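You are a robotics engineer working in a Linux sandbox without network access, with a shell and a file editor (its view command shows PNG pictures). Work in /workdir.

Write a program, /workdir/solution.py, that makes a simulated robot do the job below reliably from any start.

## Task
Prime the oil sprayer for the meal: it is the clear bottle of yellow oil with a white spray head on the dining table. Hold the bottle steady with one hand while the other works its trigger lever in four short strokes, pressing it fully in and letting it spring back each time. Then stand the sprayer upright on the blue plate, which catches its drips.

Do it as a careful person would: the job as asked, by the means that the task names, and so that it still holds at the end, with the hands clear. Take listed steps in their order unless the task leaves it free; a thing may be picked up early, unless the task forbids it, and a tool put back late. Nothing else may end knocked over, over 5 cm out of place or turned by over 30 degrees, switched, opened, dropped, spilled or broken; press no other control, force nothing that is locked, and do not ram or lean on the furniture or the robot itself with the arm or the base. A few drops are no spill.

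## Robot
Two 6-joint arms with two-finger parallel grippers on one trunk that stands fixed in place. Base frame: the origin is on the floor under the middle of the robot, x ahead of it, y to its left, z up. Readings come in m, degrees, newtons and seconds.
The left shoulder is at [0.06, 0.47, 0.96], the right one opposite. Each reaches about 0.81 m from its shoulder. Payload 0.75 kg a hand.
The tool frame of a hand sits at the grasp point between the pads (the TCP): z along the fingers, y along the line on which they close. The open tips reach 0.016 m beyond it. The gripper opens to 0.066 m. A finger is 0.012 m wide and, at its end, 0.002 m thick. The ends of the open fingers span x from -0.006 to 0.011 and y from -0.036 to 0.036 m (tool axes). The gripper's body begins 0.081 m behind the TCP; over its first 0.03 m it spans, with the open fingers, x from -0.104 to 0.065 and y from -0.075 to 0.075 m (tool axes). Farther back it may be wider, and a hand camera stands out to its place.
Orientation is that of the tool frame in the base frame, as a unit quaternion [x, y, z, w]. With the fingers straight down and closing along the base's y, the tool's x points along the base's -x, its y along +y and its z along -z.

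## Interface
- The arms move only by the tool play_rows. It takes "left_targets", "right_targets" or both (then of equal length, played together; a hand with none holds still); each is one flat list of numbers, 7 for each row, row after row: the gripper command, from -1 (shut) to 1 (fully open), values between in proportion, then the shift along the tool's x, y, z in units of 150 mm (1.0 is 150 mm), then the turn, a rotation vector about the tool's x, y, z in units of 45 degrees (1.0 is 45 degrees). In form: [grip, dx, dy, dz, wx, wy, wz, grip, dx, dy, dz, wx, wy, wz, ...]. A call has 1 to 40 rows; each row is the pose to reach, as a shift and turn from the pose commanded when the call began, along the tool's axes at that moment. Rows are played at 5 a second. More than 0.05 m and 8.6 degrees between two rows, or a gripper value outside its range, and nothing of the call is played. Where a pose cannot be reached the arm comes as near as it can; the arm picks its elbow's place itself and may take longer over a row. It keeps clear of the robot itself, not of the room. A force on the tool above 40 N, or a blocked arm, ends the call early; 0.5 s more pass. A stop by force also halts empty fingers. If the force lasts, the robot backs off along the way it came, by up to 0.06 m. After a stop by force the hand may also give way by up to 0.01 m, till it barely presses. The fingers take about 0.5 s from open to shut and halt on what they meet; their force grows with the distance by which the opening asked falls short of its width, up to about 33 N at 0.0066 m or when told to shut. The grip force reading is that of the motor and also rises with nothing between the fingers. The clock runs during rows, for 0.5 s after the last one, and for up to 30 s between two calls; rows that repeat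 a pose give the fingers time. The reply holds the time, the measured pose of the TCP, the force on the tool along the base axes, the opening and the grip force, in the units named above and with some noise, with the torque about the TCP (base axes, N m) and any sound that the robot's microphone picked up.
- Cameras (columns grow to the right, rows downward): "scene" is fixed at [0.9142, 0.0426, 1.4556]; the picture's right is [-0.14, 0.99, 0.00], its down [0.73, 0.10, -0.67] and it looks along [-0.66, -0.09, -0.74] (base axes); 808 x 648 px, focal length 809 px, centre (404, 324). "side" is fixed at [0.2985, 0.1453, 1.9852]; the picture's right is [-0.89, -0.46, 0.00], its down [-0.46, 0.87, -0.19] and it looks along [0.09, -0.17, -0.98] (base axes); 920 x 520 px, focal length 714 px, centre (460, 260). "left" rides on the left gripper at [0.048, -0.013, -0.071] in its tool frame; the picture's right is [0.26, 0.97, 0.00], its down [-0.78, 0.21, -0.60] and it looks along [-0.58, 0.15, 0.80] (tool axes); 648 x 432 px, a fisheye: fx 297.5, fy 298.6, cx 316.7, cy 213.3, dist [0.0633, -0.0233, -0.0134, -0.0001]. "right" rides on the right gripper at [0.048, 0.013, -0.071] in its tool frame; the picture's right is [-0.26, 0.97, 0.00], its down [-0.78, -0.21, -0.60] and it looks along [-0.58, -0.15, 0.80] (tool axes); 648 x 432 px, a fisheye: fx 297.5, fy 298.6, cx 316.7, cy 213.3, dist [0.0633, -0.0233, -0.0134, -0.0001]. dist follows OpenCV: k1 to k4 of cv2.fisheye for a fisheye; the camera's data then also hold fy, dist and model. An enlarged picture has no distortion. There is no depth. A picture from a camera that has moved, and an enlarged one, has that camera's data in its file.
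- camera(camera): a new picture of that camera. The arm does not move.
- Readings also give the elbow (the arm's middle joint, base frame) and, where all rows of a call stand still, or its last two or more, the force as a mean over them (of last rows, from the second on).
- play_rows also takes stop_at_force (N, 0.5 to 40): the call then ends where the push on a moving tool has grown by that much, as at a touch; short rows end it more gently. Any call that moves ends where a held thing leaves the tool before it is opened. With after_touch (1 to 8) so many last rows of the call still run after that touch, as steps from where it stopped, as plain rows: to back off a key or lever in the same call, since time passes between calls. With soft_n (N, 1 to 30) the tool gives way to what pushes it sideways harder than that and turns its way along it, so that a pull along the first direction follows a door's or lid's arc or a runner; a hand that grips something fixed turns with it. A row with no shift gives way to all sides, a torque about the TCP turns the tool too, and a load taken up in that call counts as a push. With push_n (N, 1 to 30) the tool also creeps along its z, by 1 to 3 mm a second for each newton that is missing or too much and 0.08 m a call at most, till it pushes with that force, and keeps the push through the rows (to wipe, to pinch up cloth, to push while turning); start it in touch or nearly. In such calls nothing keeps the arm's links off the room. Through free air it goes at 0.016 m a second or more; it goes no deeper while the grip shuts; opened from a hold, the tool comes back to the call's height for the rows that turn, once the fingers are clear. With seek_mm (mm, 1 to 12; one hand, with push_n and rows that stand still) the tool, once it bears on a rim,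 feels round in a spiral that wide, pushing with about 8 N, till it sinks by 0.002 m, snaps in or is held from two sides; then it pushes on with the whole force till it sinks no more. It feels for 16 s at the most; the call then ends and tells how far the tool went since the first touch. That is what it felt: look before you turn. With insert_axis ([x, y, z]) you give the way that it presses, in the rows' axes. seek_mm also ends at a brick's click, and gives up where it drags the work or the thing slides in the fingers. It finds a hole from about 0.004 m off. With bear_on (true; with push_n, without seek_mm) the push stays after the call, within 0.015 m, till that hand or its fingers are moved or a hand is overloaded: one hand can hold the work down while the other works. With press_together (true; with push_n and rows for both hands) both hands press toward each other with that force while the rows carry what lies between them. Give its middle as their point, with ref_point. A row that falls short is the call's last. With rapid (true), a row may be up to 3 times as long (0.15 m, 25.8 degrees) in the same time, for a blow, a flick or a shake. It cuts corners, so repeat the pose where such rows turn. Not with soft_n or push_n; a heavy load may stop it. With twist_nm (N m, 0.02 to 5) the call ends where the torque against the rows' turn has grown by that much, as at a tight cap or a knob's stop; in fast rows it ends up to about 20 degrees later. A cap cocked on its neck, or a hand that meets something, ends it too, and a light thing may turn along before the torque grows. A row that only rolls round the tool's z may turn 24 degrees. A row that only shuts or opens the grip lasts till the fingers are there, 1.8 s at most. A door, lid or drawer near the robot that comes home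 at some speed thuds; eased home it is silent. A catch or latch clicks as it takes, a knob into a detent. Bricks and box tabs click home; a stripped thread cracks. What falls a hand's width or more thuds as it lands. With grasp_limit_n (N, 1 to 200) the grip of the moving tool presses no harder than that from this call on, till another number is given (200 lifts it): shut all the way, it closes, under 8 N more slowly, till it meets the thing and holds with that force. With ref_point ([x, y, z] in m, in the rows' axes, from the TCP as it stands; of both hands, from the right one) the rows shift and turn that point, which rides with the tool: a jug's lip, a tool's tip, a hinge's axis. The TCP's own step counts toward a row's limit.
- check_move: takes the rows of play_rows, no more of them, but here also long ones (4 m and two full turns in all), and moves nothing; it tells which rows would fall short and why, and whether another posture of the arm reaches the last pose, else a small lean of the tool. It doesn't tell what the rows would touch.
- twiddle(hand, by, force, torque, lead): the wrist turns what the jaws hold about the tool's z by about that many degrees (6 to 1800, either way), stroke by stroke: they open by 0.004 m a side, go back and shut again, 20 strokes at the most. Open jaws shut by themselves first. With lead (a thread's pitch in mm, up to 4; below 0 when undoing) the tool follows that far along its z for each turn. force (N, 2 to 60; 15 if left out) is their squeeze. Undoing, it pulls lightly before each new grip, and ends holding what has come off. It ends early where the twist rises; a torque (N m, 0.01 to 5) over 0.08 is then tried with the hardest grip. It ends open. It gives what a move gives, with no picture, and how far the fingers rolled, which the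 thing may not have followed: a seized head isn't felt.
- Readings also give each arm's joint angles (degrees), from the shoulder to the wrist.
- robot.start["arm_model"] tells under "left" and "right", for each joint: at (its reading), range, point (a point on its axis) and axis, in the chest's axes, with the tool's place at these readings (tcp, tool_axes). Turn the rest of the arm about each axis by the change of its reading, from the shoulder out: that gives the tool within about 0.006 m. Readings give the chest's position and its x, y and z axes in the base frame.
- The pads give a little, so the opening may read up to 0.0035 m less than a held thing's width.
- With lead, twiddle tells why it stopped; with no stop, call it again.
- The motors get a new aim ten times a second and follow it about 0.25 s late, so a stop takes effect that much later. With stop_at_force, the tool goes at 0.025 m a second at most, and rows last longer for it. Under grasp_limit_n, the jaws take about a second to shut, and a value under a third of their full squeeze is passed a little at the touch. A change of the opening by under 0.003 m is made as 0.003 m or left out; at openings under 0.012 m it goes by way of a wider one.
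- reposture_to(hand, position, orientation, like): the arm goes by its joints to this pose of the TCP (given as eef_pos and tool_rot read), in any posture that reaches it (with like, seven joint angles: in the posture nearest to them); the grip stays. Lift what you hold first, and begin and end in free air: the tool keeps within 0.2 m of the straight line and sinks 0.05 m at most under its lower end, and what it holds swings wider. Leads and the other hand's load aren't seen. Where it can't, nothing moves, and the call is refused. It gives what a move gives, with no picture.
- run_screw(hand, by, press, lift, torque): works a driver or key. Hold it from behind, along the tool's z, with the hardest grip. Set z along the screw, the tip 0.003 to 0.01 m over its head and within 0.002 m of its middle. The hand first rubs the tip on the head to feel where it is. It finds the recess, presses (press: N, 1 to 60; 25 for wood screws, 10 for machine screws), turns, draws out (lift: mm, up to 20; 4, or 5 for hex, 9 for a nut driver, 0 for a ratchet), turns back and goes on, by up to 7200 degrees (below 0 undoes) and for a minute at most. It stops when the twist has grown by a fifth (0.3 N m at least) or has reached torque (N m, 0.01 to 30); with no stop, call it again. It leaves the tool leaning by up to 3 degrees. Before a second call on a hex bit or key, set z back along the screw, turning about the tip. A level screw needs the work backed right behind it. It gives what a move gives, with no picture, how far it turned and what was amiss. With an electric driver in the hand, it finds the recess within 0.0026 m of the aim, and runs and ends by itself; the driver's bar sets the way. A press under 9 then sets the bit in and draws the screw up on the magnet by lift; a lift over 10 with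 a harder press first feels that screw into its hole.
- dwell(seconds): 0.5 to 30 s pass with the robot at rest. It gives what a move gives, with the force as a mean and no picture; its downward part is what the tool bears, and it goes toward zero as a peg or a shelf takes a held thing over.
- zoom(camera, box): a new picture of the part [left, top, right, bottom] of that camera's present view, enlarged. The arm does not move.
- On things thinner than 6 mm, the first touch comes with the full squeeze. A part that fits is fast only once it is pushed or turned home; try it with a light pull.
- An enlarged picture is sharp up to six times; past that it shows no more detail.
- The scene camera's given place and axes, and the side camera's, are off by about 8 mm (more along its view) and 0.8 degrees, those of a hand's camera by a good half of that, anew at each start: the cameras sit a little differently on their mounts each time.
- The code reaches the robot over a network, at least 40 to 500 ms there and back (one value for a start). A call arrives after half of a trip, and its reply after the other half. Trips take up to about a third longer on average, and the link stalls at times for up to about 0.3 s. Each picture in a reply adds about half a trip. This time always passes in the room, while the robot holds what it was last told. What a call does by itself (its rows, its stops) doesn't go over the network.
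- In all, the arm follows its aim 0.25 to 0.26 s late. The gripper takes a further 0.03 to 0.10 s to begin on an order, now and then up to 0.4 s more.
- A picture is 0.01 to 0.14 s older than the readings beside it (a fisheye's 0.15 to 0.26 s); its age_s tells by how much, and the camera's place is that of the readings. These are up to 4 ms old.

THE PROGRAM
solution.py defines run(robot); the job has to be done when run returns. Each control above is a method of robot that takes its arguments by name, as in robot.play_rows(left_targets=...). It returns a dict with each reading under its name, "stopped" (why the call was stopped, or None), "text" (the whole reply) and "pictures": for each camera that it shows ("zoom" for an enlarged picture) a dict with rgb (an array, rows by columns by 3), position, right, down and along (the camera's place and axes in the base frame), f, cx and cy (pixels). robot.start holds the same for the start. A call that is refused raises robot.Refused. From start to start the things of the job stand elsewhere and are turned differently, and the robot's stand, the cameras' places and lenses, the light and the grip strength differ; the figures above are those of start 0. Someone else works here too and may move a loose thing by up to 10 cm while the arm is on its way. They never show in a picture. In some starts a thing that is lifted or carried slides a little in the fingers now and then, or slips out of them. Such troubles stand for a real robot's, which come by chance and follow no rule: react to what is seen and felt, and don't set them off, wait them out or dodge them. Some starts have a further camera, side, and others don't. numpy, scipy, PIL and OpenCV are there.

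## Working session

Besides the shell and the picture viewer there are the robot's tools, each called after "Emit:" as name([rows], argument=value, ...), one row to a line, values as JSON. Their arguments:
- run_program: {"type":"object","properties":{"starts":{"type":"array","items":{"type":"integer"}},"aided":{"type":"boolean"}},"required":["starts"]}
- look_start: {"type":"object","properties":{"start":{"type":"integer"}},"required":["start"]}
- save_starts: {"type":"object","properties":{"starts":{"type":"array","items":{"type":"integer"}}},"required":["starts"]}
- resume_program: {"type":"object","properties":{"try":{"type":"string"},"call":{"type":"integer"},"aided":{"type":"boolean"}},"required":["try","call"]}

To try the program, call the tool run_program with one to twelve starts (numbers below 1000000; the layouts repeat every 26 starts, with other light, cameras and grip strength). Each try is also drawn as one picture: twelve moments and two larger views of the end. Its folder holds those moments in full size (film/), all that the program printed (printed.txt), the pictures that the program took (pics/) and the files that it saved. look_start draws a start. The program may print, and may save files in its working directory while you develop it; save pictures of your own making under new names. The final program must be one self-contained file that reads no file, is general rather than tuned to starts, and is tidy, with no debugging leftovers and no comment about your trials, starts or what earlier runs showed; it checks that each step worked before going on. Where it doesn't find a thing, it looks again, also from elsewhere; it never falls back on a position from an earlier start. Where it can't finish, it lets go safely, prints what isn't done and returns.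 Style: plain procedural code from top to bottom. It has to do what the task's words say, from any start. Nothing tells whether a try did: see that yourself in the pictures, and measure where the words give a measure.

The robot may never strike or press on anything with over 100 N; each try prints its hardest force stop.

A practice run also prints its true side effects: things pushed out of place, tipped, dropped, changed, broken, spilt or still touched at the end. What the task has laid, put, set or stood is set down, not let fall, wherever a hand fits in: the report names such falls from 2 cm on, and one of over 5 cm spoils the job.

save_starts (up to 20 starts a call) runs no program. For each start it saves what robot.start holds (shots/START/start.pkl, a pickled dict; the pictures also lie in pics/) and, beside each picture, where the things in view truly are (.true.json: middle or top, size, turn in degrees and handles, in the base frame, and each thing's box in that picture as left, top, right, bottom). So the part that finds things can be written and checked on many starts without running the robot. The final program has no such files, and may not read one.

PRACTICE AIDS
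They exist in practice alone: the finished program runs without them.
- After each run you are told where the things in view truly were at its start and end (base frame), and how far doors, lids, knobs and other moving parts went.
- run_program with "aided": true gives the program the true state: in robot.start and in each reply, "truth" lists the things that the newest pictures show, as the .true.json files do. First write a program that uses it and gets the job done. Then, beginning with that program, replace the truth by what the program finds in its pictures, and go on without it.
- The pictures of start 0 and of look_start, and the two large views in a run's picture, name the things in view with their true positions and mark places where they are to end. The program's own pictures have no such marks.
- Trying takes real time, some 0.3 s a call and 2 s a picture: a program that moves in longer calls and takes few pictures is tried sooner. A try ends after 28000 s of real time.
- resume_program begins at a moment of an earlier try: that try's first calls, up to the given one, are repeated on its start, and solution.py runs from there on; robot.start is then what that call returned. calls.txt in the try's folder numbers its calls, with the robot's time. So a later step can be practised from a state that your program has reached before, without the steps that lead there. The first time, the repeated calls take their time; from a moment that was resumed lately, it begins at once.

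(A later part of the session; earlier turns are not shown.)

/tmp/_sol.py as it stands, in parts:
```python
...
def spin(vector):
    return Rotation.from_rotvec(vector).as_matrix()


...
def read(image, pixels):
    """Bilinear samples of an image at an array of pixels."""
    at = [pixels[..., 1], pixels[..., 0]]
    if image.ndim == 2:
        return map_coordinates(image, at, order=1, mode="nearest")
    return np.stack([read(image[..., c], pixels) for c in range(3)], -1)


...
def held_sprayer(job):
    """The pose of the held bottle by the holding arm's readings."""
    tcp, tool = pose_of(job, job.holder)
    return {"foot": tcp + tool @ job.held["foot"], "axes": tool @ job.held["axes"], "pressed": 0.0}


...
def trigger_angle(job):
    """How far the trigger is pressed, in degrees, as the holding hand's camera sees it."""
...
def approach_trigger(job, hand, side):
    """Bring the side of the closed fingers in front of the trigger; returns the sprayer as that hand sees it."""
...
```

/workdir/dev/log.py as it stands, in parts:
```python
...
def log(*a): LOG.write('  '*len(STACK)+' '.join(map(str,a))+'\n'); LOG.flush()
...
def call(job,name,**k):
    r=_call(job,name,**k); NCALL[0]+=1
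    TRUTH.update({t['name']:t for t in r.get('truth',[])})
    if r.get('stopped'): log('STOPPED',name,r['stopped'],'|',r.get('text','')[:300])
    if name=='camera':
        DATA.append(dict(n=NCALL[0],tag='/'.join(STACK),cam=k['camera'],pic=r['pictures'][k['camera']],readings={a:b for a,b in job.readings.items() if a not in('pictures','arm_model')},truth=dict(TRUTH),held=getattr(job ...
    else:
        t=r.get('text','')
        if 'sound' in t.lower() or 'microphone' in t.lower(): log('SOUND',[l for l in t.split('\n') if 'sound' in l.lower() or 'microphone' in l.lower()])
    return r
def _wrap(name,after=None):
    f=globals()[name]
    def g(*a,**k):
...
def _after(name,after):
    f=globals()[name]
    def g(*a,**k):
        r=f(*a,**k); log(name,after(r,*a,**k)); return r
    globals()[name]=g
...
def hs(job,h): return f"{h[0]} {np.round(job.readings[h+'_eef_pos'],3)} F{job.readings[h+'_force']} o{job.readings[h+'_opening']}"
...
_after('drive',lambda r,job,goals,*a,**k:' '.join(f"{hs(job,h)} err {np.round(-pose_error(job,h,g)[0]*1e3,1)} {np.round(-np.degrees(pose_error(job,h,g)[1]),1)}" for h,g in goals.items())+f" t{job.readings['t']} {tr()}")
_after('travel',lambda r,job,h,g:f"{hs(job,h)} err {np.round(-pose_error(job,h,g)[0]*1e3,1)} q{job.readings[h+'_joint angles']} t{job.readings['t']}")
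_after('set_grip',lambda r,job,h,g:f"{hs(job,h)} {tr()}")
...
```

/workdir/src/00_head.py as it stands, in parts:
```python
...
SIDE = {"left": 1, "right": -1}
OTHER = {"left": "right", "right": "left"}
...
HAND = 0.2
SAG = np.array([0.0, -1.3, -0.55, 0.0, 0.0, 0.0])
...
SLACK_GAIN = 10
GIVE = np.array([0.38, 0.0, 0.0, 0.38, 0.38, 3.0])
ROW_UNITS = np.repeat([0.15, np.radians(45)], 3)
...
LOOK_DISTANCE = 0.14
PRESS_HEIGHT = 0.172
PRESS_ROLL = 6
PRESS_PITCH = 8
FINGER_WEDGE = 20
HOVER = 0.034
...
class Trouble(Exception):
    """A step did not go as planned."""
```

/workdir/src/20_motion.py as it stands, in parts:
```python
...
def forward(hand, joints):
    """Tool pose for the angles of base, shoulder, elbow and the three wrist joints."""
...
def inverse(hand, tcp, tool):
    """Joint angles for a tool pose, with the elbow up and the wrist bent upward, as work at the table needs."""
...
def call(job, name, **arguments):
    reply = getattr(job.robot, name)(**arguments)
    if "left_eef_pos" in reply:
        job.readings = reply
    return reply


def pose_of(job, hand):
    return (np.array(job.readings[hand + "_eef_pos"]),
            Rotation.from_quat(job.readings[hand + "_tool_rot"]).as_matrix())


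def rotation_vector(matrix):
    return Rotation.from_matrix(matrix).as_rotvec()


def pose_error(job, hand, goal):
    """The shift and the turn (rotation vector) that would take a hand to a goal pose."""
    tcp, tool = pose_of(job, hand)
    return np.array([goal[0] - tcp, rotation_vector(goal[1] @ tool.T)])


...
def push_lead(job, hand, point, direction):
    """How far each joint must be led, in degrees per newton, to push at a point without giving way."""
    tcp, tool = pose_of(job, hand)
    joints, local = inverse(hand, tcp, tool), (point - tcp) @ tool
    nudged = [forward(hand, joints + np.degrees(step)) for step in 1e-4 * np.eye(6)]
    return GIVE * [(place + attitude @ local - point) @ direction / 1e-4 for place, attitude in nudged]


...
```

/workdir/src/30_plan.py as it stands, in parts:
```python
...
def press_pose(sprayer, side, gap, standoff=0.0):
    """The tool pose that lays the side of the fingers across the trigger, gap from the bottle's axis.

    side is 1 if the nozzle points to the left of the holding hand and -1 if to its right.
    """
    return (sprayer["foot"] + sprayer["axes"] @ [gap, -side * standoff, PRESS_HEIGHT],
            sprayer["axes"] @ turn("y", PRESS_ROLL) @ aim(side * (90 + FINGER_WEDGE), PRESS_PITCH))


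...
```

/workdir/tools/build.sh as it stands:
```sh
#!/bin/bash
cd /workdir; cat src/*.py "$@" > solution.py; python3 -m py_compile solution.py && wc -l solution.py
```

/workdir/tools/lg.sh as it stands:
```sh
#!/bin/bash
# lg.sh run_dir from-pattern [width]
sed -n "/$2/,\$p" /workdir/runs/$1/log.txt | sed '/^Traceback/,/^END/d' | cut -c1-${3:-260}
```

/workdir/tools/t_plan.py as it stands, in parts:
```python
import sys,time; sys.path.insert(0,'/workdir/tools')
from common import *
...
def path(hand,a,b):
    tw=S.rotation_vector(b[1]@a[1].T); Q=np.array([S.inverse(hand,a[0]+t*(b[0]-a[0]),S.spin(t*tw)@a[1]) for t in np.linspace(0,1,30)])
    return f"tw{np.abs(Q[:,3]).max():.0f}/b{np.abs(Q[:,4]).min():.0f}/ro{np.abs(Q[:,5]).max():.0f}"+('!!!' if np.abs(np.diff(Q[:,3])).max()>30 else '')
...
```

View /tmp/a.png

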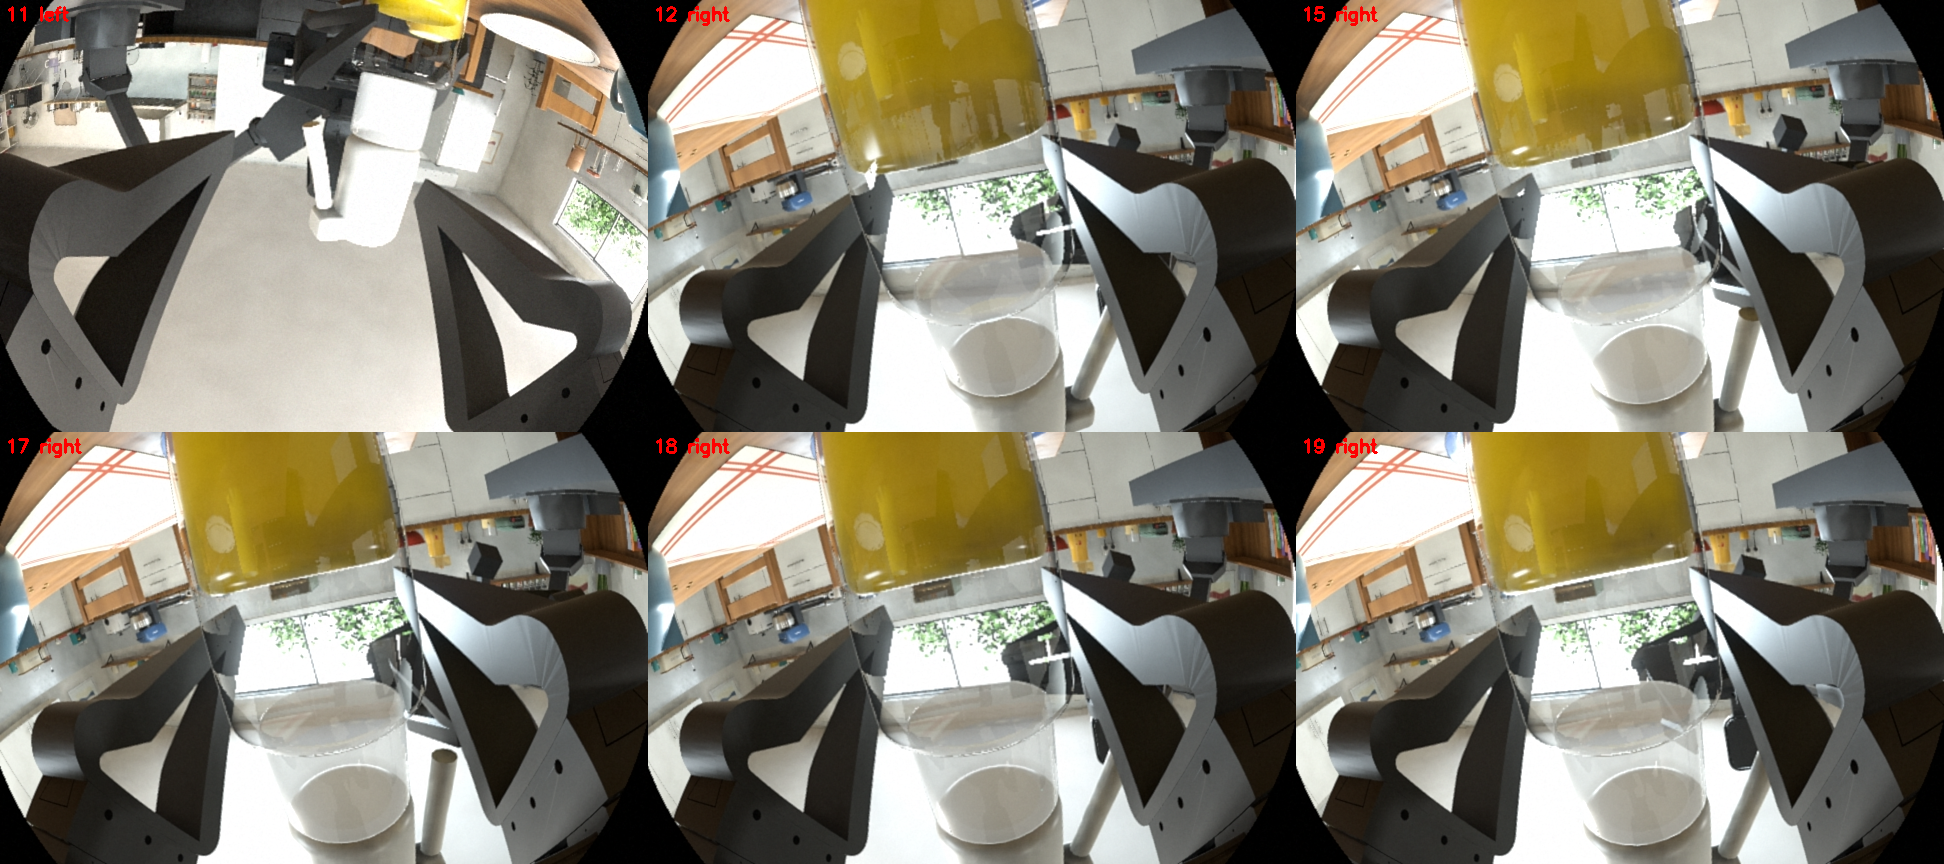

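```bash
cd /workdir; cat > tools/ed.py <<'EOF'
import re
def sub(f,a,b):
    f='/workdir/src/'+f; s=open(f).read(); assert s.count(a)==1,(f,a,s.count(a)); open(f,'w').write(s.replace(a,b))
def func(f,name,text):
    """replace a whole top-level function (text '' deletes it)"""
    f='/workdir/src/'+f; s=open(f).read(); m=re.search(r'^def '+name+r'\(.*?(?=^\S|\Z)(?<=\n)',s[:],re.S|re.M)
    i=s.index('\ndef '+name+'(')+1; j=re.search(r'\n\n\n(?=\S)|\Z',s[i:]).start()+i
    open(f,'w').write(s[:i]+text.strip('\n')+(s[j:] if j<len(s) else '\n') if text else s[:i]+s[j+3:])
EOF
python3 - <<'EOF'
import sys; sys.path.insert(0,'/workdir/tools')
from ed import *
func('20_motion.py','sweep','''
def sweep(job, start, end, count):
    """Take the arms' joint aims from start to end in count rows."""
    targets = {}
    for hand in end:
        origin, axes = forward(hand, start[hand])
        rows = []
        for part in np.linspace(0, 1, count + 1)[1:]:
            place, attitude = forward(hand, start[hand] + part * (end[hand] - start[hand]))
            rows += [job.grip[hand], *np.append((place - origin) @ axes, rotation_vector(axes.T @ attitude)) / ROW_UNITS]
        targets[hand + "_targets"] = rows
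    return call(job, "play_rows", **targets)["stopped"]
''')
sub('00_head.py','PRESS_HEIGHT = 0.172','PRESS_HEIGHT = 0.178\nPRESS_OVERLAP = 0.004\nPRESS_FORCE = 20')
sub('00_head.py','FINGER_WEDGE = 20','FINGER_WEDGE = 12')
sub('00_head.py','GIVE = np.array([0.38, 0.0, 0.0, 0.38, 0.38, 3.0])','GIVE = np.array([0.38, 0.38, 0.38, 0.38, 0.38, 3.0])')
sub('30_plan.py','[gap, -side * standoff, PRESS_HEIGHT]','[gap, side * (PRESS_OVERLAP - standoff), PRESS_HEIGHT]')
EOF
cat > dev/x4.py <<'EOF'

def prime(job, side):
    hand = OTHER[job.holder]
    sprayer = approach_trigger(job, hand, side)
    trigger_angle(job)
    held=held_sprayer(job)
    leads={hand:push_lead(job,hand,pose_of(job,hand)[0],-sprayer['axes'][:,0]), job.holder:push_lead(job,job.holder,held['foot']+PRESS_HEIGHT*held['axes'][:,2],held['axes'][:,0])}
    O={h:pose_of(job,h) for h in SIDE}; Q={h:inverse(h,*O[h]) for h in SIDE}
    rest={h:Q[h]+SAG for h in SIDE}
    now={h:rest[h]+job.slack[h] for h in SIDE}
    log('leads',{h:np.round(leads[h],3) for h in SIDE},'Q',{h:np.round(Q[h]) for h in SIDE},'slack',{h:np.round(job.slack[h],1) for h in SIDE})
    def show(tag,F):
        dq={h:inverse(h,*pose_of(job,h))-Q[h] for h in SIDE}
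        log(tag,'Fest',*[f"{F-dq[h][0]/leads[h][0]:.1f}" for h in (hand,job.holder)],' | '.join(f"{h[0]} lag {np.round(now[h]-rest[h]-dq[h],1)} dq {np.round(dq[h][:3],1)} mv {np.round(-pose_error(job,h,O[h])[0]*1e3)}" for h in (hand,job.holder)))
        trigger_angle(job)
    tcp,tool=O[hand]
    for F,depth in ((0,0),(10,.025),(20,.045),(20,.055),(0,0),(20,.055),(0,0)):
        swung=spin(side*depth/HAND*sprayer['axes'][:,2])@tool
        push={h:rest[h]+F*leads[h] for h in SIDE}
        push[hand]+=inverse(hand,tcp+HAND*(swung-tool)[:,2],swung)-Q[hand]
        sweep(job,now,push,5); now=push; show(f'F{F} d{depth}',F)
    raise Trouble('end of experiment')
EOF
python3 - <<'EOF'
s=open('/workdir/dev/log.py').read()
s=s.replace("""_after('travel',lambda r,job,h,g:f"{hs(job,h)} err {np.round(-pose_error(job,h,g)[0]*1e3,1)}""","""_after('travel',lambda r,job,h,g:f"{hs(job,h)} err {np.round(-pose_error(job,h,forward(h,g))[0]*1e3,1)}""")
s=s.replace("""        t=r.get('text','')
""","""        t=r.get('text','')
        for l in t.split('\\n'):
            if 'out of reach' in l: log('REACH',l)
""")
open('/workdir/dev/log.py','w').write(s)
EOF
tools/build.sh dev/x4.py dev/log.py
```

```text
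1116 solution.py
```

Emit:
run_program(starts=[0,3,6,8,13,18], aided=true)

```text
start 0: the program ran to its end; ended at 35 s after 22 calls; force stops 0; side effects: oil sprayer is still touched; picture: runs/017_start0/film.png
truly, at the start (base frame, m): oil sprayer middle [0.487, -0.123, 0.87], turned -35.0 degrees; oil sprayer trigger middle [0.456, -0.101, 0.943], turned to -0.0 degrees (shut 0.0, open 20.0); side plate middle [0.51, 0.07, 0.761], turned 90.0 degrees
truly, at the end (base frame, m): oil sprayer middle [0.491, -0.087, 0.902], turned -18.0 degrees; oil sprayer trigger middle [0.455, -0.073, 0.975], turned to -0.0 degrees (shut 0.0, open 20.0); side plate middle [0.51, 0.07, 0.761], turned 90.0 degrees; mug middle [0.624, -0.367, 0.798], turned -110.0 degrees; tea jug middle [0.829, -0.105, 0.807], turned -70.0 degrees; napkin middle [0.79, 0.14, 0.75], its own corners [[0.95, -0.02, 0.75], [0.95, 0.3, 0.75], [0.63, 0.3, 0.75], [0.63, -0.02, 0.75]], 100% lying open
truly, parts that move: oil sprayer trigger turns from 0 (shut) to 20 (open) degrees: -0 at the start, -0 to -0 on the way, -0 at the end
EXC Refused('it found no way there; nothing moved')

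start 3: the program ran to its end; ended at 83 s after 45 calls; force stops 0; side effects: oil sprayer is still touched; picture: runs/017_start3/film.png
truly, at the start (base frame, m): oil sprayer middle [0.635, -0.182, 0.87], turned -91.0 degrees; oil sprayer trigger middle [0.636, -0.145, 0.943], turned to -0.0 degrees (shut 0.0, open 20.0); side plate middle [0.494, 0.074, 0.761], turned -5.0 degrees; mug middle [0.624, -0.317, 0.798], turned -110.0 degrees
truly, at the end (base frame, m): oil sprayer middle [0.555, -0.057, 0.906], turned -2.0 degrees; oil sprayer trigger middle [0.532, -0.049, 0.984], turned to -0.0 degrees (shut 0.0, open 20.0); side plate middle [0.494, 0.074, 0.761], turned -5.0 degrees; mug middle [0.624, -0.317, 0.798], turned -110.0 degrees; tea jug middle [0.829, -0.055, 0.807], turned -70.0 degrees; napkin middle [0.79, 0.19, 0.75], its own corners [[0.95, 0.03, 0.75], [0.95, 0.35, 0.75], [0.63, 0.35, 0.75], [0.63, 0.03, 0.75]], 100% lying open; dinner plate middle [0.85, -0.32, 0.761], turned 90.0 degrees
truly, parts that move: oil sprayer trigger turns from 0 (shut) to 20 (open) degrees: -0 at the start, -0 to 20 on the way, -0 at the end
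EXC Trouble('end of experiment')

start 6: the program ran to its end; ended at 45 s after 35 calls; force stops 0; side effects: oil sprayer is still touched; picture: runs/017_start6/film.png
truly, at the start (base frame, m): oil sprayer middle [0.559, -0.042, 0.87], turned -9.0 degrees; oil sprayer trigger middle [0.522, -0.037, 0.943], turned to -0.0 degrees (shut 0.0, open 20.0); side plate middle [0.51, 0.12, 0.761], turned 90.0 degrees; mug middle [0.624, -0.317, 0.798], turned -110.0 degrees
truly, at the end (base frame, m): oil sprayer middle [0.557, -0.043, 0.87], turned -11.0 degrees; oil sprayer trigger middle [0.52, -0.036, 0.943], turned to -0.0 degrees (shut 0.0, open 20.0); side plate middle [0.51, 0.12, 0.761], turned 90.0 degrees; tea jug middle [0.829, -0.055, 0.807], turned -70.0 degrees; mug middle [0.624, -0.317, 0.798], turned -110.0 degrees; napkin middle [0.79, 0.19, 0.75], its own corners [[0.95, 0.03, 0.75], [0.95, 0.35, 0.75], [0.63, 0.35, 0.75], [0.63, 0.03, 0.75]], 100% lying open; dinner plate middle [0.85, -0.32, 0.761], turned 90.0 degrees
truly, parts that move: oil sprayer trigger turns from 0 (shut) to 20 (open) degrees: -0 at the start, -0 to -0 on the way, -0 at the end
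EXC Trouble('the fingers do not get round the bottle')

start 8: the program ran to its end; ended at 78 s after 50 calls; force stops 1, the hardest at 40 N; side effects: oil sprayer is still touched; picture: runs/017_start8/film.png
truly, at the start (base frame, m): oil sprayer middle [0.604, -0.129, 0.87], turned -47.0 degrees; oil sprayer trigger middle [0.579, -0.102, 0.943], turned to -0.0 degrees (shut 0.0, open 20.0); side plate middle [0.51, 0.12, 0.761], turned 90.0 degrees; mug middle [0.624, -0.317, 0.798], turned -110.0 degrees
truly, at the end (base frame, m): oil sprayer middle [0.606, -0.091, 0.891], turned -14.0 degrees; oil sprayer trigger middle [0.587, -0.073, 0.968], turned to -0.0 degrees (shut 0.0, open 20.0); side plate middle [0.51, 0.12, 0.761], turned 90.0 degrees; mug middle [0.624, -0.317, 0.798], turned -110.0 degrees; tea jug middle [0.829, -0.055, 0.807], turned -70.0 degrees; dinner plate middle [0.85, -0.32, 0.761], turned 90.0 degrees; napkin middle [0.79, 0.19, 0.75], its own corners [[0.95, 0.03, 0.75], [0.95, 0.35, 0.75], [0.63, 0.35, 0.75], [0.63, 0.03, 0.75]], 100% lying open
truly, parts that move: oil sprayer trigger turns from 0 (shut) to 20 (open) degrees: -0 at the start, -0 to 10.4 on the way, -0 at the end
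EXC Trouble('end of experiment')

start 13: the program ran to its end; ended at 21 s after 8 calls; force stops 0; side effects: none; picture: runs/017_start13/film.png
truly, at the start (base frame, m): oil sprayer middle [0.514, -0.031, 0.87], turned 62.0 degrees; oil sprayer trigger middle [0.497, -0.064, 0.943], turned to -0.0 degrees (shut 0.0, open 20.0); side plate middle [0.49, 0.236, 0.761], turned -7.0 degrees; mug middle [0.624, -0.167, 0.798], turned -110.0 degrees
truly, at the end (base frame, m): oil sprayer middle [0.514, -0.031, 0.87], turned 62.0 degrees; oil sprayer trigger middle [0.497, -0.064, 0.943], turned to -0.0 degrees (shut 0.0, open 20.0); side plate middle [0.49, 0.236, 0.761], turned -7.0 degrees; mug middle [0.624, -0.167, 0.798], turned -110.0 degrees; tea jug middle [0.829, 0.095, 0.807], turned -70.0 degrees
truly, parts that move: oil sprayer trigger turns from 0 (shut) to 20 (open) degrees: -0 at the start, -0 to -0 on the way, -0 at the end
EXC Trouble('the sprayer is not where it was')

start 18: the program ran to its end; ended at 16 s after 8 calls; force stops 0; side effects: none; picture: runs/017_start18/film.png
truly, at the start (base frame, m): oil sprayer middle [0.468, -0.111, 0.87], turned -94.0 degrees; oil sprayer trigger middle [0.471, -0.073, 0.943], turned to -0.0 degrees (shut 0.0, open 20.0); side plate middle [0.48, 0.164, 0.761], turned -179.0 degrees
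truly, at the end (base frame, m): oil sprayer middle [0.468, -0.111, 0.87], turned -94.0 degrees; oil sprayer trigger middle [0.471, -0.073, 0.943], turned to -0.0 degrees (shut 0.0, open 20.0); side plate middle [0.48, 0.164, 0.761], turned -179.0 degrees; mug middle [0.624, -0.317, 0.798], turned -110.0 degrees
truly, parts that move: oil sprayer trigger turns from 0 (shut) to 20 (open) degrees: -0 at the start, -0 to -0 on the way, -0 at the end
EXC Trouble('the sprayer is not where it was')
```

```bash
cd /workdir; for s in 3 8; do echo == $s; tools/lg.sh 017_start$s '>carry' 300; done; for s in 13 18 6; do echo == $s; tools/lg.sh 017_start$s '<survey' 200; done; tools/lg.sh 017_start0 '>prime' 200
```

```text
== 3
>carry #17 [ 0.572 -0.065  0.75 ] 82.5 0.034
  drive r [ 0.632 -0.186  0.869] F[18.2, 12.2, -14.2] o0.058 err [ -1.8  -0.8 -19.4] [-0.8  1.9  0.1] t37.1 [true (0.629,-0.188,0.764) nz 88 tilt 1 trig -0.0]
  drive r [ 0.633 -0.184  0.889] F[17.3, 12.9, -13.3] o0.058 err [-0.7  0.7  0.8] [ 0.   0.1 -0.1] t38.8 [true (0.629,-0.186,0.784) nz 88 tilt 2 trig -0.0]
  drive r [ 0.567 -0.062  0.898] F[-20.3, -6.8, 2.9] o0.058 err [ 1.7 -0.3  9.1] [-0.6 -1.9  0.1] t44.5 [true (0.558,-0.060,0.789) nz 178 tilt 1 trig -0.0]
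  drive r [ 0.567 -0.062  0.892] F[-8.8, -4.2, 2.3] o0.058 err [ 1.5 -0.4  3.2] [ 0.3 -0.5 -0. ] t46.0 [true (0.558,-0.060,0.783) nz 178 tilt 2 trig -0.0]
>prime #21 1
  >approach_trigger #21 left 1
    travel l [0.512 0.057 1.168] F[-17.7, 8.4, -6.5] o0.066 err [ 1.3 -0.3  0.8] q[29.6, 19.4, 0.0, 74.1, -101.9, -43.9, 73.6] t49.8
    travel l [0.483 0.074 0.936] F[2.4, -2.4, 3.7] o0.066 err [ 2.  -0.5  1.3] q[29.5, 29.5, 0.0, 91.7, -102.4, -44.1, 74.1] t51.2
    fit foot [ 0.5814 -0.0432  0.7949] lean [ 0.4 -4.4] nz 175.8 q {'oil': 0.71, 'head': 0.4}
    drive l [0.52  0.064 0.979] F[-16.6, 7.5, 3.0] o0.066 err [ 0.1  0.6 -3.1] [0.6 0.3 0.1] t55.6 [true (0.558,-0.060,0.781) nz 178 tilt 2 trig -0.0]
    drive l [0.514 0.03  0.968] F[-14.6, 10.5, 2.9] o0.066 err [-2.4  0.4 -0. ] [-0.2 -0.  -0.5] t58.3 [true (0.558,-0.060,0.780) nz 178 tilt 2 trig -0.0]
    set_grip l [0.514 0.029 0.968] F[-13.1, 7.4, 3.5] o0.0 [true (0.558,-0.061,0.780) nz 178 tilt 2 trig -0.0]
    drive l [ 0.51  -0.051  0.962] F[-16.6, 15.3, 3.8] o0.0 err [1.2 0.2 0.6] [-0.2 -0.2  0.2] t63.6 [true (0.558,-0.061,0.779) nz 178 tilt 2 trig -0.0]
  <approach_trigger foot [ 0.5818 -0.0395  0.7837] lean [-0.3 -3.7] nz 176.8 q {'head': 0.44, 'nozzle': 0.67, 'trigger': 0.82}
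  trigger_angle -2.0 grip point in tool [-3.2  0.5  1.1] axis [-55.    0.2 -16.1] nozzle 92.9 [true (0.558,-0.061,0.779) nz 178 tilt 2 trig -0.0]
  leads {'left': array([ 0.188,  0.   , -0.051, -0.024,  0.065, -0.   ]), 'right': array([ 0.17 ,  0.003,  0.048, -0.042, -0.061, -0.199])} Q {'left': array([-38.,  46.,  69.,  77., -42., -56.]), 'right': array([ 24.,  52.,  70., -87., -55.,  61.])} slack {'left': array([-0.2,  1. , -0.4,  0. ,  0. 
  F0 d0 Fest -0.0 0.1 l lag [-0.  -0.   0.2 -0.1 -0.   0.2] dq [ 0.   0.  -0.2] mv [ 0. -0.  0.] | r lag [ 0.  -0.1  0.   0.1  0.1 -0.4] dq [-0.   0.1 -0. ] mv [-0. -0. -1.]
  trigger_angle 0.0 grip point in tool [-3.3  0.6  1.2] axis [-55.    0.3 -16.2] nozzle 94.3 [true (0.558,-0.061,0.778) nz 178 tilt 2 trig -0.0]
  F10 d0.025 Fest 9.9 8.0 l lag [ 1.9 -0.1 -0.4 -1.   0.5  0.7] dq [ 0.   0.1 -0.1] mv [24.  6. -2.] | r lag [ 1.4  0.1  0.4 -1.1 -0.5 -2.9] dq [ 0.3 -0.1  0.1] mv [-2.  3.  2.]
  trigger_angle 20.5 grip point in tool [-3.6  0.4  1.9] axis [-55.7  -0.1 -13.2] nozzle 94.7 [true (0.557,-0.056,0.781) nz 178 tilt 3 trig 19.7]
  F20 d0.045 Fest 24.1 19.3 l lag [ 4.5 -0.2 -0.6 -2.   1.9  2.1] dq [-0.8  0.2 -0.4] mv [34.  4.  1.] | r lag [ 3.3  0.1  0.5 -1.8 -1.3 -5. ] dq [ 0.1 -0.1  0.5] mv [-1.  1. -0.]
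  trigger_angle 17.75 grip point in tool [-6.3  1.7 -0.8] axis [-55.6  -2.4 -13.6] nozzle 95.3 [true (0.561,-0.059,0.778) nz 177 tilt 9 trig 20.0]
  F20 d0.055 Fest 28.1 20.5 l lag [ 5.3 -0.1 -0.6 -1.6  1.3  1.2] dq [-1.5  0.1 -0.4] mv [38.  2.  2.] | r lag [ 3.5  0.2  0.1 -2.2 -1.6 -4.9] dq [-0.1 -0.2  0.9] mv [ 1. -2. -1.]
  trigger_angle 21.75 grip point in tool [-7.5  2.1 -2.6] axis [-55.3  -4.1 -14.3] nozzle 95.3 [true (0.564,-0.061,0.779) nz 177 tilt 12 trig 20.0]
  F0 d0 Fest -0.1 -0.9 l lag [-0.  -0.1  0.5 -0.4 -0.5  0.5] dq [ 0.   0.1 -0.5] mv [ 2. -0.  1.] | r lag [-0.2  0.1 -0.7  0.2  0.2  0.1] dq [ 0.2 -0.1  0.7] mv [-4.  0. -3.]
  trigger_angle 9.25 grip point in tool [-7.4  1.5 -2. ] axis [-55.3  -4.9 -14.3] nozzle 96.1 [true (0.558,-0.059,0.777) nz 179 tilt 10 trig -0.0]
  F20 d0.055 Fest 25.4 19.8 l lag [ 4.8 -0.3 -0.6 -1.9  1.9  0.6] dq [-1.   0.3 -0.4] mv [41.  6. -1.] | r lag [ 3.4  0.4  0.3 -2.6 -1.2 -5.5] dq [ 0.  -0.4  0.7] mv [1. 0. 4.]
  trigger_angle 21.5 grip point in tool [-8.5  1.7 -2.6] axis [-55.8  -5.6 -11.7] nozzle 96.4 [true (0.564,-0.058,0.783) nz 176 tilt 15 trig 20.0]
  F0 d0 Fest -0.4 -1.6 l lag [-0.1 -0.2  0.1  0.3 -0.5 -0.3] dq [ 0.1  0.2 -0.1] mv [ 3.  1. -2.] | r lag [-0.3  0.3 -0.5  0.2  0.   0. ] dq [ 0.3 -0.3  0.5] mv [-4.  2. -1.]
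  trigger_angle 11.5 grip point in tool [-8.2  1.8 -2.6] axis [-55.7  -5.4 -12.5] nozzle 96.1 [true (0.559,-0.057,0.779) nz 178 tilt 12 trig -0.0]
  TROUBLE end of experiment
== 8
>carry #21 [ 0.577 -0.057  0.75 ] 82.5 0.034
  drive r [ 0.615 -0.144  0.881] F[2.6, 0.4, -15.5] o0.0573 err [ -1.   -0.7 -18.1] [-0.4  1.4 -0.1] t38.4 [true (0.607,-0.131,0.765) nz 133 tilt 2 trig -0.0]
  drive r [ 0.616 -0.144  0.898] F[18.8, 8.7, -14.0] o0.0573 err [-0.1 -0.5 -0.6] [-0.3  0.2 -0.1] t40.0 [true (0.608,-0.131,0.782) nz 133 tilt 1 trig -0.0]
  drive r [ 0.588 -0.065  0.911] F[-21.8, -9.3, 2.1] o0.0573 err [ 1.   2.5 12. ] [ 0.3 -1.5  0. ] t43.3 [true (0.582,-0.057,0.789) nz 174 tilt 2 trig -0.0]
  drive r [ 0.585 -0.067  0.898] F[1.2, 1.4, 2.2] o0.0573 err [-1.9  0.2 -1.5] [-0.3 -0.2  0.1] t44.6 [true (0.579,-0.060,0.776) nz 175 tilt 2 trig -0.0]
>prime #25 1
  >approach_trigger #25 left 1
    travel l [0.52  0.069 1.159] F[-17.3, 6.9, -4.4] o0.066 err [ 1.  -0.1  1.1] q[27.6, 20.5, 0.0, 73.1, -103.6, -47.1, 72.8] t48.3
    travel l [0.489 0.086 0.931] F[1.6, -1.1, 4.1] o0.066 err [1.1 0.3 0.7] q[27.5, 30.7, 0.0, 90.8, -103.6, -47.2, 73.1] t49.6
    fit foot [ 0.5629 -0.062   0.7817] lean [5.6 3.4] nz 173.7 q {'oil': 0.67, 'head': 0.48}
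    drive l [0.52  0.071 0.956] F[-14.1, 4.8, 5.2] o0.066 err [-1.3 -0.6 -0.8] [ 0.3 -0.1 -0.2] t53.7 [true (0.578,-0.060,0.772) nz 175 tilt 2 trig -0.0]
    drive l [0.517 0.037 0.963] F[-14.8, 10.3, 4.1] o0.066 err [ 1.1 -1.6  1. ] [-0.1 -0.  -0.2] t56.0 [true (0.578,-0.061,0.772) nz 175 tilt 2 trig -0.0]
    set_grip l [0.517 0.036 0.964] F[-14.3, 8.9, 3.8] o0.0 [true (0.578,-0.061,0.771) nz 175 tilt 2 trig -0.0]
    drive l [ 0.51  -0.048  0.968] F[-15.7, 13.5, 4.5] o0.0 err [ 1.2  1.3 -1. ] [-0.  -0.4  0.2] t60.6 [true (0.578,-0.061,0.770) nz 175 tilt 2 trig -0.0]
    drive l [ 0.51  -0.048  0.97 ] F[-9.3, 7.3, 0.3] o0.0 err [1.  0.3 0.8] [-0.1  0.3 -0. ] t62.0 [true (0.578,-0.061,0.770) nz 175 tilt 2 trig -0.0]
  <approach_trigger foot [ 0.5689 -0.0693  0.7877] lean [3.8 5. ] nz 172.8 q {'head': 0.49, 'nozzle': 0.81, 'trigger': 0.81}
  trigger_angle 2.0 grip point in tool [-1.1  0.3 -0. ] axis [-55.    0.4 -16.2] nozzle 92.6 [true (0.578,-0.061,0.770) nz 175 tilt 2 trig -0.0]
  leads {'left': array([ 0.174,  0.017, -0.038, -0.029,  0.065,  0.   ]), 'right': array([ 0.167, -0.   ,  0.043, -0.036, -0.063, -0.193])} Q {'left': array([-37.,  50.,  67.,  71., -52., -57.]), 'right': array([ 23.,  54.,  64., -91., -57.,  67.])} slack {'left': array([-0.2,  0.4, -0.2,  0. ,  0. 
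  F0 d0 Fest 0.2 -0.3 l lag [ 0.   0.   0.  -0.1 -0.   0.3] dq [-0. -0. -0.] mv [-0. -0.  0.] | r lag [-0.1  0.1 -0.2  0.1 -0.1 -0.3] dq [ 0.1 -0.1  0.2] mv [-0.  0. -0.]
  trigger_angle 2.5 grip point in tool [-1.1  0.3 -0. ] axis [-55.    0.4 -16.2] nozzle 93.3 [true (0.578,-0.061,0.769) nz 175 tilt 3 trig -0.0]
  F10 d0.025 Fest 11.8 9.4 l lag [ 2.1  0.2 -0.4 -0.1  1.4 -0. ] dq [-0.3 -0.1  0. ] mv [20.  1.  0.] | r lag [ 1.6  0.1  0.3 -1.1 -0.8 -3.4] dq [ 0.1 -0.1  0.1] mv [1. 1. 2.]
  trigger_angle 12.25 grip point in tool [-1.3  0.2  0.3] axis [-55.6  -0.1 -13.9] nozzle 93.6 [true (0.579,-0.059,0.770) nz 174 tilt 5 trig 10.4]
  STOPPED play_rows stopped in row 5 (left hand): the force on the tool passed its limit at 40 N (the readings are from after the stop); the commanded pose is now the measured one | t: 69.0
left_eef_pos: [0.5416, -0.0513, 0.9736]
left_tool_rot: [0.433, 0.577, -0.416, 0.554]
left_force: [1.6, -3.8, 1.2]
left_wrist_torque: [0.1, 0.06, 0.17]
left_opening: 0.0
left_gripper_force: 0.1
left_joint angles: [37.8, 49.6, 0.0, 65.6, -62.4, -41.6, 53.4]
left_elbow: [0.2711, 0.307, 1.109]
r
  F20 d0.045 Fest 26.8 27.2 l lag [ 4.7  0.4  0.1 -1.2  1.9  1.5] dq [-1.2 -0.1 -0.8] mv [32. -3.  4.] | r lag [ 4.5 -0.2  0.8 -0.7 -1.9 -6.9] dq [-1.2  0.2  0.1] mv [ 10. -12.  -4.]
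  trigger_angle 12.5 grip point in tool [-2.9  2.6 -1.8] axis [-56.   -1.3 -11.9] nozzle 93.7 [true (0.591,-0.072,0.764) nz 171 tilt 14 trig 0.4]
  F20 d0.055 Fest 29.3 27.4 l lag [ 5.1  0.5 -0.1 -1.7  2.2  2. ] dq [-1.6 -0.2 -0.6] mv [36. -4.  3.] | r lag [ 4.6 -0.2  0.8 -0.7 -1.9 -7.7] dq [-1.2  0.2  0.1] mv [ 10. -12.  -4.]
  trigger_angle 16.75 grip point in tool [-4.   2.6 -2.4] axis [-56.   -1.4 -11.9] nozzle 93.6 [true (0.591,-0.072,0.763) nz 170 tilt 15 trig 3.4]
  F0 d0 Fest 23.4 20.9 l lag [ 4.1  0.1 -0.7  0.3  1.3  0.1] dq [-4.1 -0.1  0.7] mv [-43. -30.  -0.] | r lag [ 3.5 -0.2 -0.3 -0.7 -1.7 -4.6] dq [-3.5  0.2  0.3] mv [ 28. -34.  -5.]
  trigger_angle 16.75 grip point in tool [-3.8  2.6 -3.2] axis [-55.9  -1.4 -12.5] nozzle 93.5 [true (0.610,-0.093,0.762) nz 167 tilt 15 trig -0.0]
  F20 d0.055 Fest 29.9 27.0 l lag [ 5.2  0.5 -0.4 -2.1  2.5  2.2] dq [-1.7 -0.2 -0.4] mv [33. -5.  0.] | r lag [ 4.5 -0.1  0.5 -1.2 -2.2 -7.6] dq [-1.2  0.1  0.4] mv [ 10. -12.  -4.]
  trigger_angle 15.75 grip point in tool [-4.   2.4 -3.8] axis [-55.8  -1.6 -13. ] nozzle 93.4 [true (0.592,-0.071,0.763) nz 170 tilt 15 trig 1.7]
  F0 d0 Fest 22.0 20.4 l lag [ 3.8  0.1  0.1 -0.4  1.5  0.8] dq [-3.8 -0.1 -0.1] mv [-40. -29.   3.] | r lag [ 3.4 -0.2 -0.3 -0.8 -1.8 -4.9] dq [-3.4  0.2  0.3] mv [ 28. -34.  -4.]
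  trigger_angle 16.5 grip point in tool [-3.8  2.4 -3.9] axis [-55.8  -1.6 -12.9] nozzle 93.2 [true (0.610,-0.092,0.763) nz 166 tilt 16 trig -0.0]
  TROUBLE end of experiment
== 13
<survey foot [ 0.546 -0.033  0.75 ] nz -112 plate [0.508 0.248 0.75 ] obst 86 [true (0.516,-0.027,0.750) nz -118 tilt 0 trig -0.0]
plan_grasp namespace(hand='left', grasp=np.int64(-20), foot=array([0.53281629, 0.06467201, 0.75      ]), direction=np.float64(-82.5), side=-1, cost=np.float64(1.4963828984974865))
>grasp #5 left -20
  travel l [ 0.429 -0.015  1.122] F[-2.7, 9.8, -0.5] o0.066 err [ 0.6 -1.1  3.6] q[64.0, 17.9, 0.0, 86.0, 87.3, -36.5, -60.5] t18.8
  travel l [0.414 0.014 0.883] F[2.0, -2.7, 4.3] o0.066 err [-0.1 -1.   0.8] q[64.1, 33.1, 0.0, 97.8, 87.3, -36.9, -60.5] t20.2
  fit foot [ 0.5419 -0.0447  0.7343] lean [-6.1  6.3] nz -112.1 q {'oil': 0.49, 'head': 0.38}
  TROUBLE the sprayer is not where it was
== 18
<survey foot [ 0.441 -0.106  0.75 ] nz 84 plate [0.46  0.168 0.75 ] obst 54 [true (0.468,-0.115,0.750) nz 86 tilt 0 trig -0.0]
plan_grasp namespace(hand='right', grasp=np.int64(-5), foot=array([ 0.44071155, -0.10632272,  0.75      ]), direction=np.float64(75.0), side=1, cost=np.float64(1.805929241166554))
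>grasp #5 right -5
  travel r [ 0.309 -0.047  1.073] F[0.8, 2.4, 5.8] o0.0661 err [0.1 1.3 1.8] q[79.9, 10.1, 0.0, 97.6, 108.7, -65.0, -48.7] t14.9
  travel r [ 0.3   -0.091  0.884] F[1.1, 3.8, 4.8] o0.0661 err [-0.8  2.6  1.7] q[80.1, 27.2, 0.0, 108.7, 109.0, -65.4, -48.9] t16.0
  fit foot [ 0.4639 -0.1141  0.751 ] lean [-1.1 -0.8] nz 84.0 q {'oil': 0.53, 'head': 0.47}
  TROUBLE the sprayer is not where it was
== 6
<survey foot [ 0.536 -0.048  0.75 ] nz 172 plate [0.488 0.124 0.75 ] obst 23 [true (0.563,-0.043,0.750) nz 171 tilt 0 trig -0.0]
plan_grasp namespace(hand='left', grasp=np.int64(-90), foot=array([0.488, 0.124, 0.75 ]), direction=np.float64(-72.5), side=-1, cost=np.float64(1.9583227265621677))
>grasp #5 left -90
  travel l [0.57  0.078 1.09 ] F[-20.6, 7.5, -3.6] o0.066 err [1.3 0.1 0.3] q[23.3, 34.5, 0.0, 59.5, -109.1, -56.9, 72.6] t14.6
  travel l [0.536 0.092 0.882] F[3.1, -1.3, 3.7] o0.066 err [ 0.5  0.  -0.5] q[23.3, 45.6, 0.0, 73.2, -109.4, -57.1, 72.8] t15.8
  fit foot [ 0.5722 -0.0357  0.7601] lean [0.1 1.3] nz 172.0 q {'oil': 0.77, 'head': 0.49}
  drive l [0.572 0.047 0.869] F[-18.8, 8.6, 5.7] o0.066 err [-0.4  0.3 -1.6] [ 0.2 -0.   0.4] t19.4 [true (0.563,-0.043,0.750) nz 171 tilt 0 trig -0.0]
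  fit foot [ 0.5827 -0.0361  0.7678] lean [-1.8  2.8] nz 172.1 q {'oil': 0.88, 'head': 0.47}
  drive l [0.578 0.007 0.879] F[-22.9, 12.2, 6.6] o0.066 err [-1.4 -0.7  1.2] [-0.4 -0.1 -0.3] t22.2 [true (0.563,-0.043,0.750) nz 171 tilt 0 trig -0.0]
  fit foot [ 0.5803 -0.0376  0.7661] lean [-1.5  3.1] nz 172.0 q {'oil': 0.77, 'head': 0.44}
  REACH left hand out of reach, approached as far as the arm can: row 3 (row 3: joint 2 at its end (1 is at the shoulder); short by 0.008 m and 0.0 degrees)
  drive l [ 0.577 -0.01   0.88 ] F[-23.6, 14.8, 6.5] o0.066 err [-0.2 21.   1.6] [-0.1 -0.4 -0.3] t24.6 [true (0.563,-0.043,0.750) nz 171 tilt 0 trig -0.0]
  REACH left hand out of reach, approached as far as the arm can: row 2 (row 2: joint 2 at its end (1 is at the shoulder); short by 0.011 m and 0.0 degrees)
  drive l [ 0.575 -0.015  0.878] F[-23.4, 15.0, 6.1] o0.066 err [-2.  16.1  0.6] [0.2 0.4 0. ] t25.6 [true (0.563,-0.043,0.750) nz 171 tilt 0 trig -0.0]
  REACH left hand out of reach, approached as far as the arm can: row 2 (row 2: joint 2 at its end (1 is at the shoulder); short by 0.009 m and 0.0 degrees)
  drive l [ 0.575 -0.018  0.88 ] F[-10.2, 6.8, 5.5] o0.066 err [-2.5 13.3  1.9] [0.2 0.2 0.1] t26.6 [true (0.563,-0.043,0.750) nz 171 tilt 0 trig -0.0]
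  REACH left hand out of reach, approached as far as the arm can: row 1 (row 1: joint 2 at its end (1 is at the shoulder); short by 0.005 m and 0.0 degrees)
  drive l [ 0.575 -0.02   0.877] F[8.0, -3.3, 1.7] o0.066 err [-2.5 11.3 -0.7] [ 0.1 -0.1  0.5] t27.4 [true (0.563,-0.043,0.750) nz 171 tilt 0 trig -0.0]
  REACH left hand out of reach, approached as far as the arm can: row 1 (row 1: joint 2 at its end (1 is at the shoulder); short by 0.005 m and 0.0 degrees)
  drive l [ 0.574 -0.021  0.876] F[10.4, -5.0, 0.6] o0.066 err [-3.5 10.6 -2.2] [0.3 0.  0.5] t28.3 [true (0.563,-0.043,0.750) nz 171 tilt 0 trig -0.0]
  fit foot [ 0.5778 -0.0376  0.764 ] lean [-0.9  2.8] nz 172.0 q {'oil': 0.7, 'head': 0.4}
  REACH left hand out of reach, approached as far as the arm can: row 1 (row 1: joint 2 at its end (1 is at the shoulder); short by 0.005 m and 0.0 degrees)
  drive l [ 0.573 -0.022  0.875] F[-11.1, 7.2, 4.2] o0.066 err [-3.2  9.9 -0.8] [-0.1 -0.6  0.5] t30.3 [true (0.563,-0.043,0.750) nz 171 tilt 0 trig -0.0]
  REACH left hand out of reach, approached as far as the arm can: row 1 (row 1: joint 2 at its end (1 is at the shoulder); short by 0.003 m and 0.0 degrees)
  drive l [ 0.573 -0.023  0.876] F[-20.4, 12.7, 4.3] o0.066 err [-3.5  8.9 -0.2] [-0.1 -0.   0.7] t31.1 [true (0.563,-0.043,0.750) nz 171 tilt 0 trig -0.0]
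  REACH left hand out of reach, approached as far as the arm can: row 1 (row 1: joint 2 at its end (1 is at the shoulder); short by 0.004 m and 0.0 degrees)
  drive l [ 0.572 -0.024  0.877] F[-21.1, 13.0, 5.1] o0.066 err [-3.7  8.5  0.8] [ 0.1 -0.   0.6] t31.9 [true (0.563,-0.043,0.750) nz 171 tilt 0 trig -0.0]
  REACH left hand out of reach, approached as far as the arm can: row 1 (row 1: joint 2 at its end (1 is at the shoulder); short by 0.004 m and 0.0 degrees)
  drive l [ 0.572 -0.025  0.877] F[-8.4, 6.9, 3.1] o0.066 err [-3.9  7.5  1. ] [-0.  -0.1  0.6] t32.8 [true (0.563,-0.043,0.750) nz 171 tilt 0 trig -0.0]
  REACH left hand out of reach, approached as far as the arm can: row 1 (row 1: joint 2 at its end (1 is at the shoulder); short by 0.004 m and 0.0 degrees)
  drive l [ 0.572 -0.025  0.877] F[-17.9, 12.7, 4.6] o0.066 err [-3.9  7.2  1. ] [ 0.  -0.   0.8] t33.6 [true (0.563,-0.043,0.750) nz 171 tilt 0 trig -0.0]
  fit foot [ 0.5764 -0.0362  0.7633] lean [0.  1.2] nz 171.9 q {'oil': 0.79, 'head': 0.34}
  REACH left hand out of reach, approached as far as the arm can: row 2 (row 2: joint 2 at its end (1 is at the shoulder); short by 0.006 m and 1.0 degrees)
  drive l [ 0.572 -0.027  0.878] F[-22.0, 13.4, 5.1] o0.066 err [-4.5  6.5  2.4] [-0.8 -1.1  0.8] t35.8 [true (0.563,-0.044,0.750) nz 171 tilt 0 trig -0.0]
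  REACH left hand out of reach, approached as far as the arm can: row 1 (row 1: joint 2 at its end (1 is at the shoulder); short by 0.004 m and 1.0 degrees)
  drive l [ 0.572 -0.028  0.878] F[-21.8, 12.9, 4.8] o0.066 err [-4.5  6.2  2.9] [-0.8 -1.2  0.8] t36.6 [true (0.563,-0.044,0.750) nz 171 tilt 0 trig -0.0]
  REACH left hand out of reach, approached as far as the arm can: row 1 (row 1: joint 2 at its end (1 is at the shoulder); short by 0.004 m and 1.0 degrees)
  drive l [ 0.572 -0.028  0.878] F[-23.2, 14.4, 5.3] o0.066 err [-4.6  6.   3.3] [-0.7 -0.8  0.8] t37.4 [true (0.563,-0.044,0.750) nz 171 tilt 0 trig -0.0]
  REACH left hand out of reach, approached as far as the arm can: row 1 (row 1: joint 2 at its end (1 is at the shoulder); short by 0.004 m and 1.0 degrees)
  drive l [ 0.572 -0.028  0.879] F[-19.5, 12.6, 5.7] o0.066 err [-4.7  5.9  3.4] [-0.7 -0.8  0.8] t38.2 [true (0.563,-0.044,0.750) nz 171 tilt 0 trig -0.0]
  REACH left hand out of reach, approached as far as the arm can: row 1 (row 1: joint 2 at its end (1 is at the shoulder); short by 0.004 m and 1.0 degrees)
  drive l [ 0.572 -0.028  0.878] F[-18.7, 12.8, 4.5] o0.066 err [-4.7  5.9  3.3] [-0.5 -1.   0.6] t39.0 [true (0.563,-0.044,0.750) nz 170 tilt 0 trig -0.0]
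  fit foot [ 0.5759 -0.0356  0.7629] lean [0.3 0.5] nz 171.9 q {'oil': 0.69, 'head': 0.36}
  REACH left hand out of reach, approached as far as the arm can: row 1 (row 1: joint 2 at its end (1 is at the shoulder); short by 0.004 m and 1.0 degrees)
  drive l [ 0.572 -0.028  0.876] F[14.1, -5.9, 0.6] o0.066 err [-4.7  6.9  1.2] [-1.2 -0.9  1. ] t41.2 [true (0.563,-0.044,0.750) nz 170 tilt 0 trig -0.0]
  REACH left hand out of reach, approached as far as the arm can: row 1 (row 1: joint 2 at its end (1 is at the shoulder); short by 0.004 m and 1.0 degrees)
  drive l [ 0.571 -0.029  0.876] F[-20.5, 13.4, 5.0] o0.066 err [-5.8  5.4  0.7] [-0.6 -0.3  1. ] t42.0 [true (0.562,-0.044,0.750) nz 169 tilt 1 trig -0.0]
  REACH left hand out of reach, approached as far as the arm can: row 1 (row 1: joint 2 at its end (1 is at the shoulder); short by 0.003 m and 0.0 degrees)
  drive l [ 0.571 -0.029  0.876] F[-2.7, 3.1, 2.5] o0.066 err [-5.8  5.3  0.7] [-0.6 -0.3  1. ] t42.8 [true (0.562,-0.044,0.750) nz 169 tilt 1 trig -0.0]
  REACH left hand out of reach, approached as far as the arm can: row 1 (row 1: joint 2 at its end (1 is at the shoulder); short by 0.004 m and 1.0 degrees)
  drive l [ 0.57  -0.029  0.875] F[-17.2, 11.3, 3.2] o0.066 err [-6.1  5.6 -0.3] [-0.4 -0.3  0.9] t43.7 [true (0.561,-0.044,0.750) nz 169 tilt 1 trig -0.0]
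  REACH left hand out of reach, approached as far as the arm can: row 1 (row 1: joint 2 at its end (1 is at the shoulder); short by 0.004 m and 0.0 degrees)
  drive l [ 0.57  -0.03   0.876] F[-12.4, 7.7, 3.2] o0.066 err [-6.5  4.6  1.4] [-0.3 -0.4  0.7] t44.5 [true (0.561,-0.044,0.750) nz 169 tilt 1 trig -0.0]
  TROUBLE the fingers do not get round the bottle
>prime #21 1
  >approach_trigger #21 left 1
```

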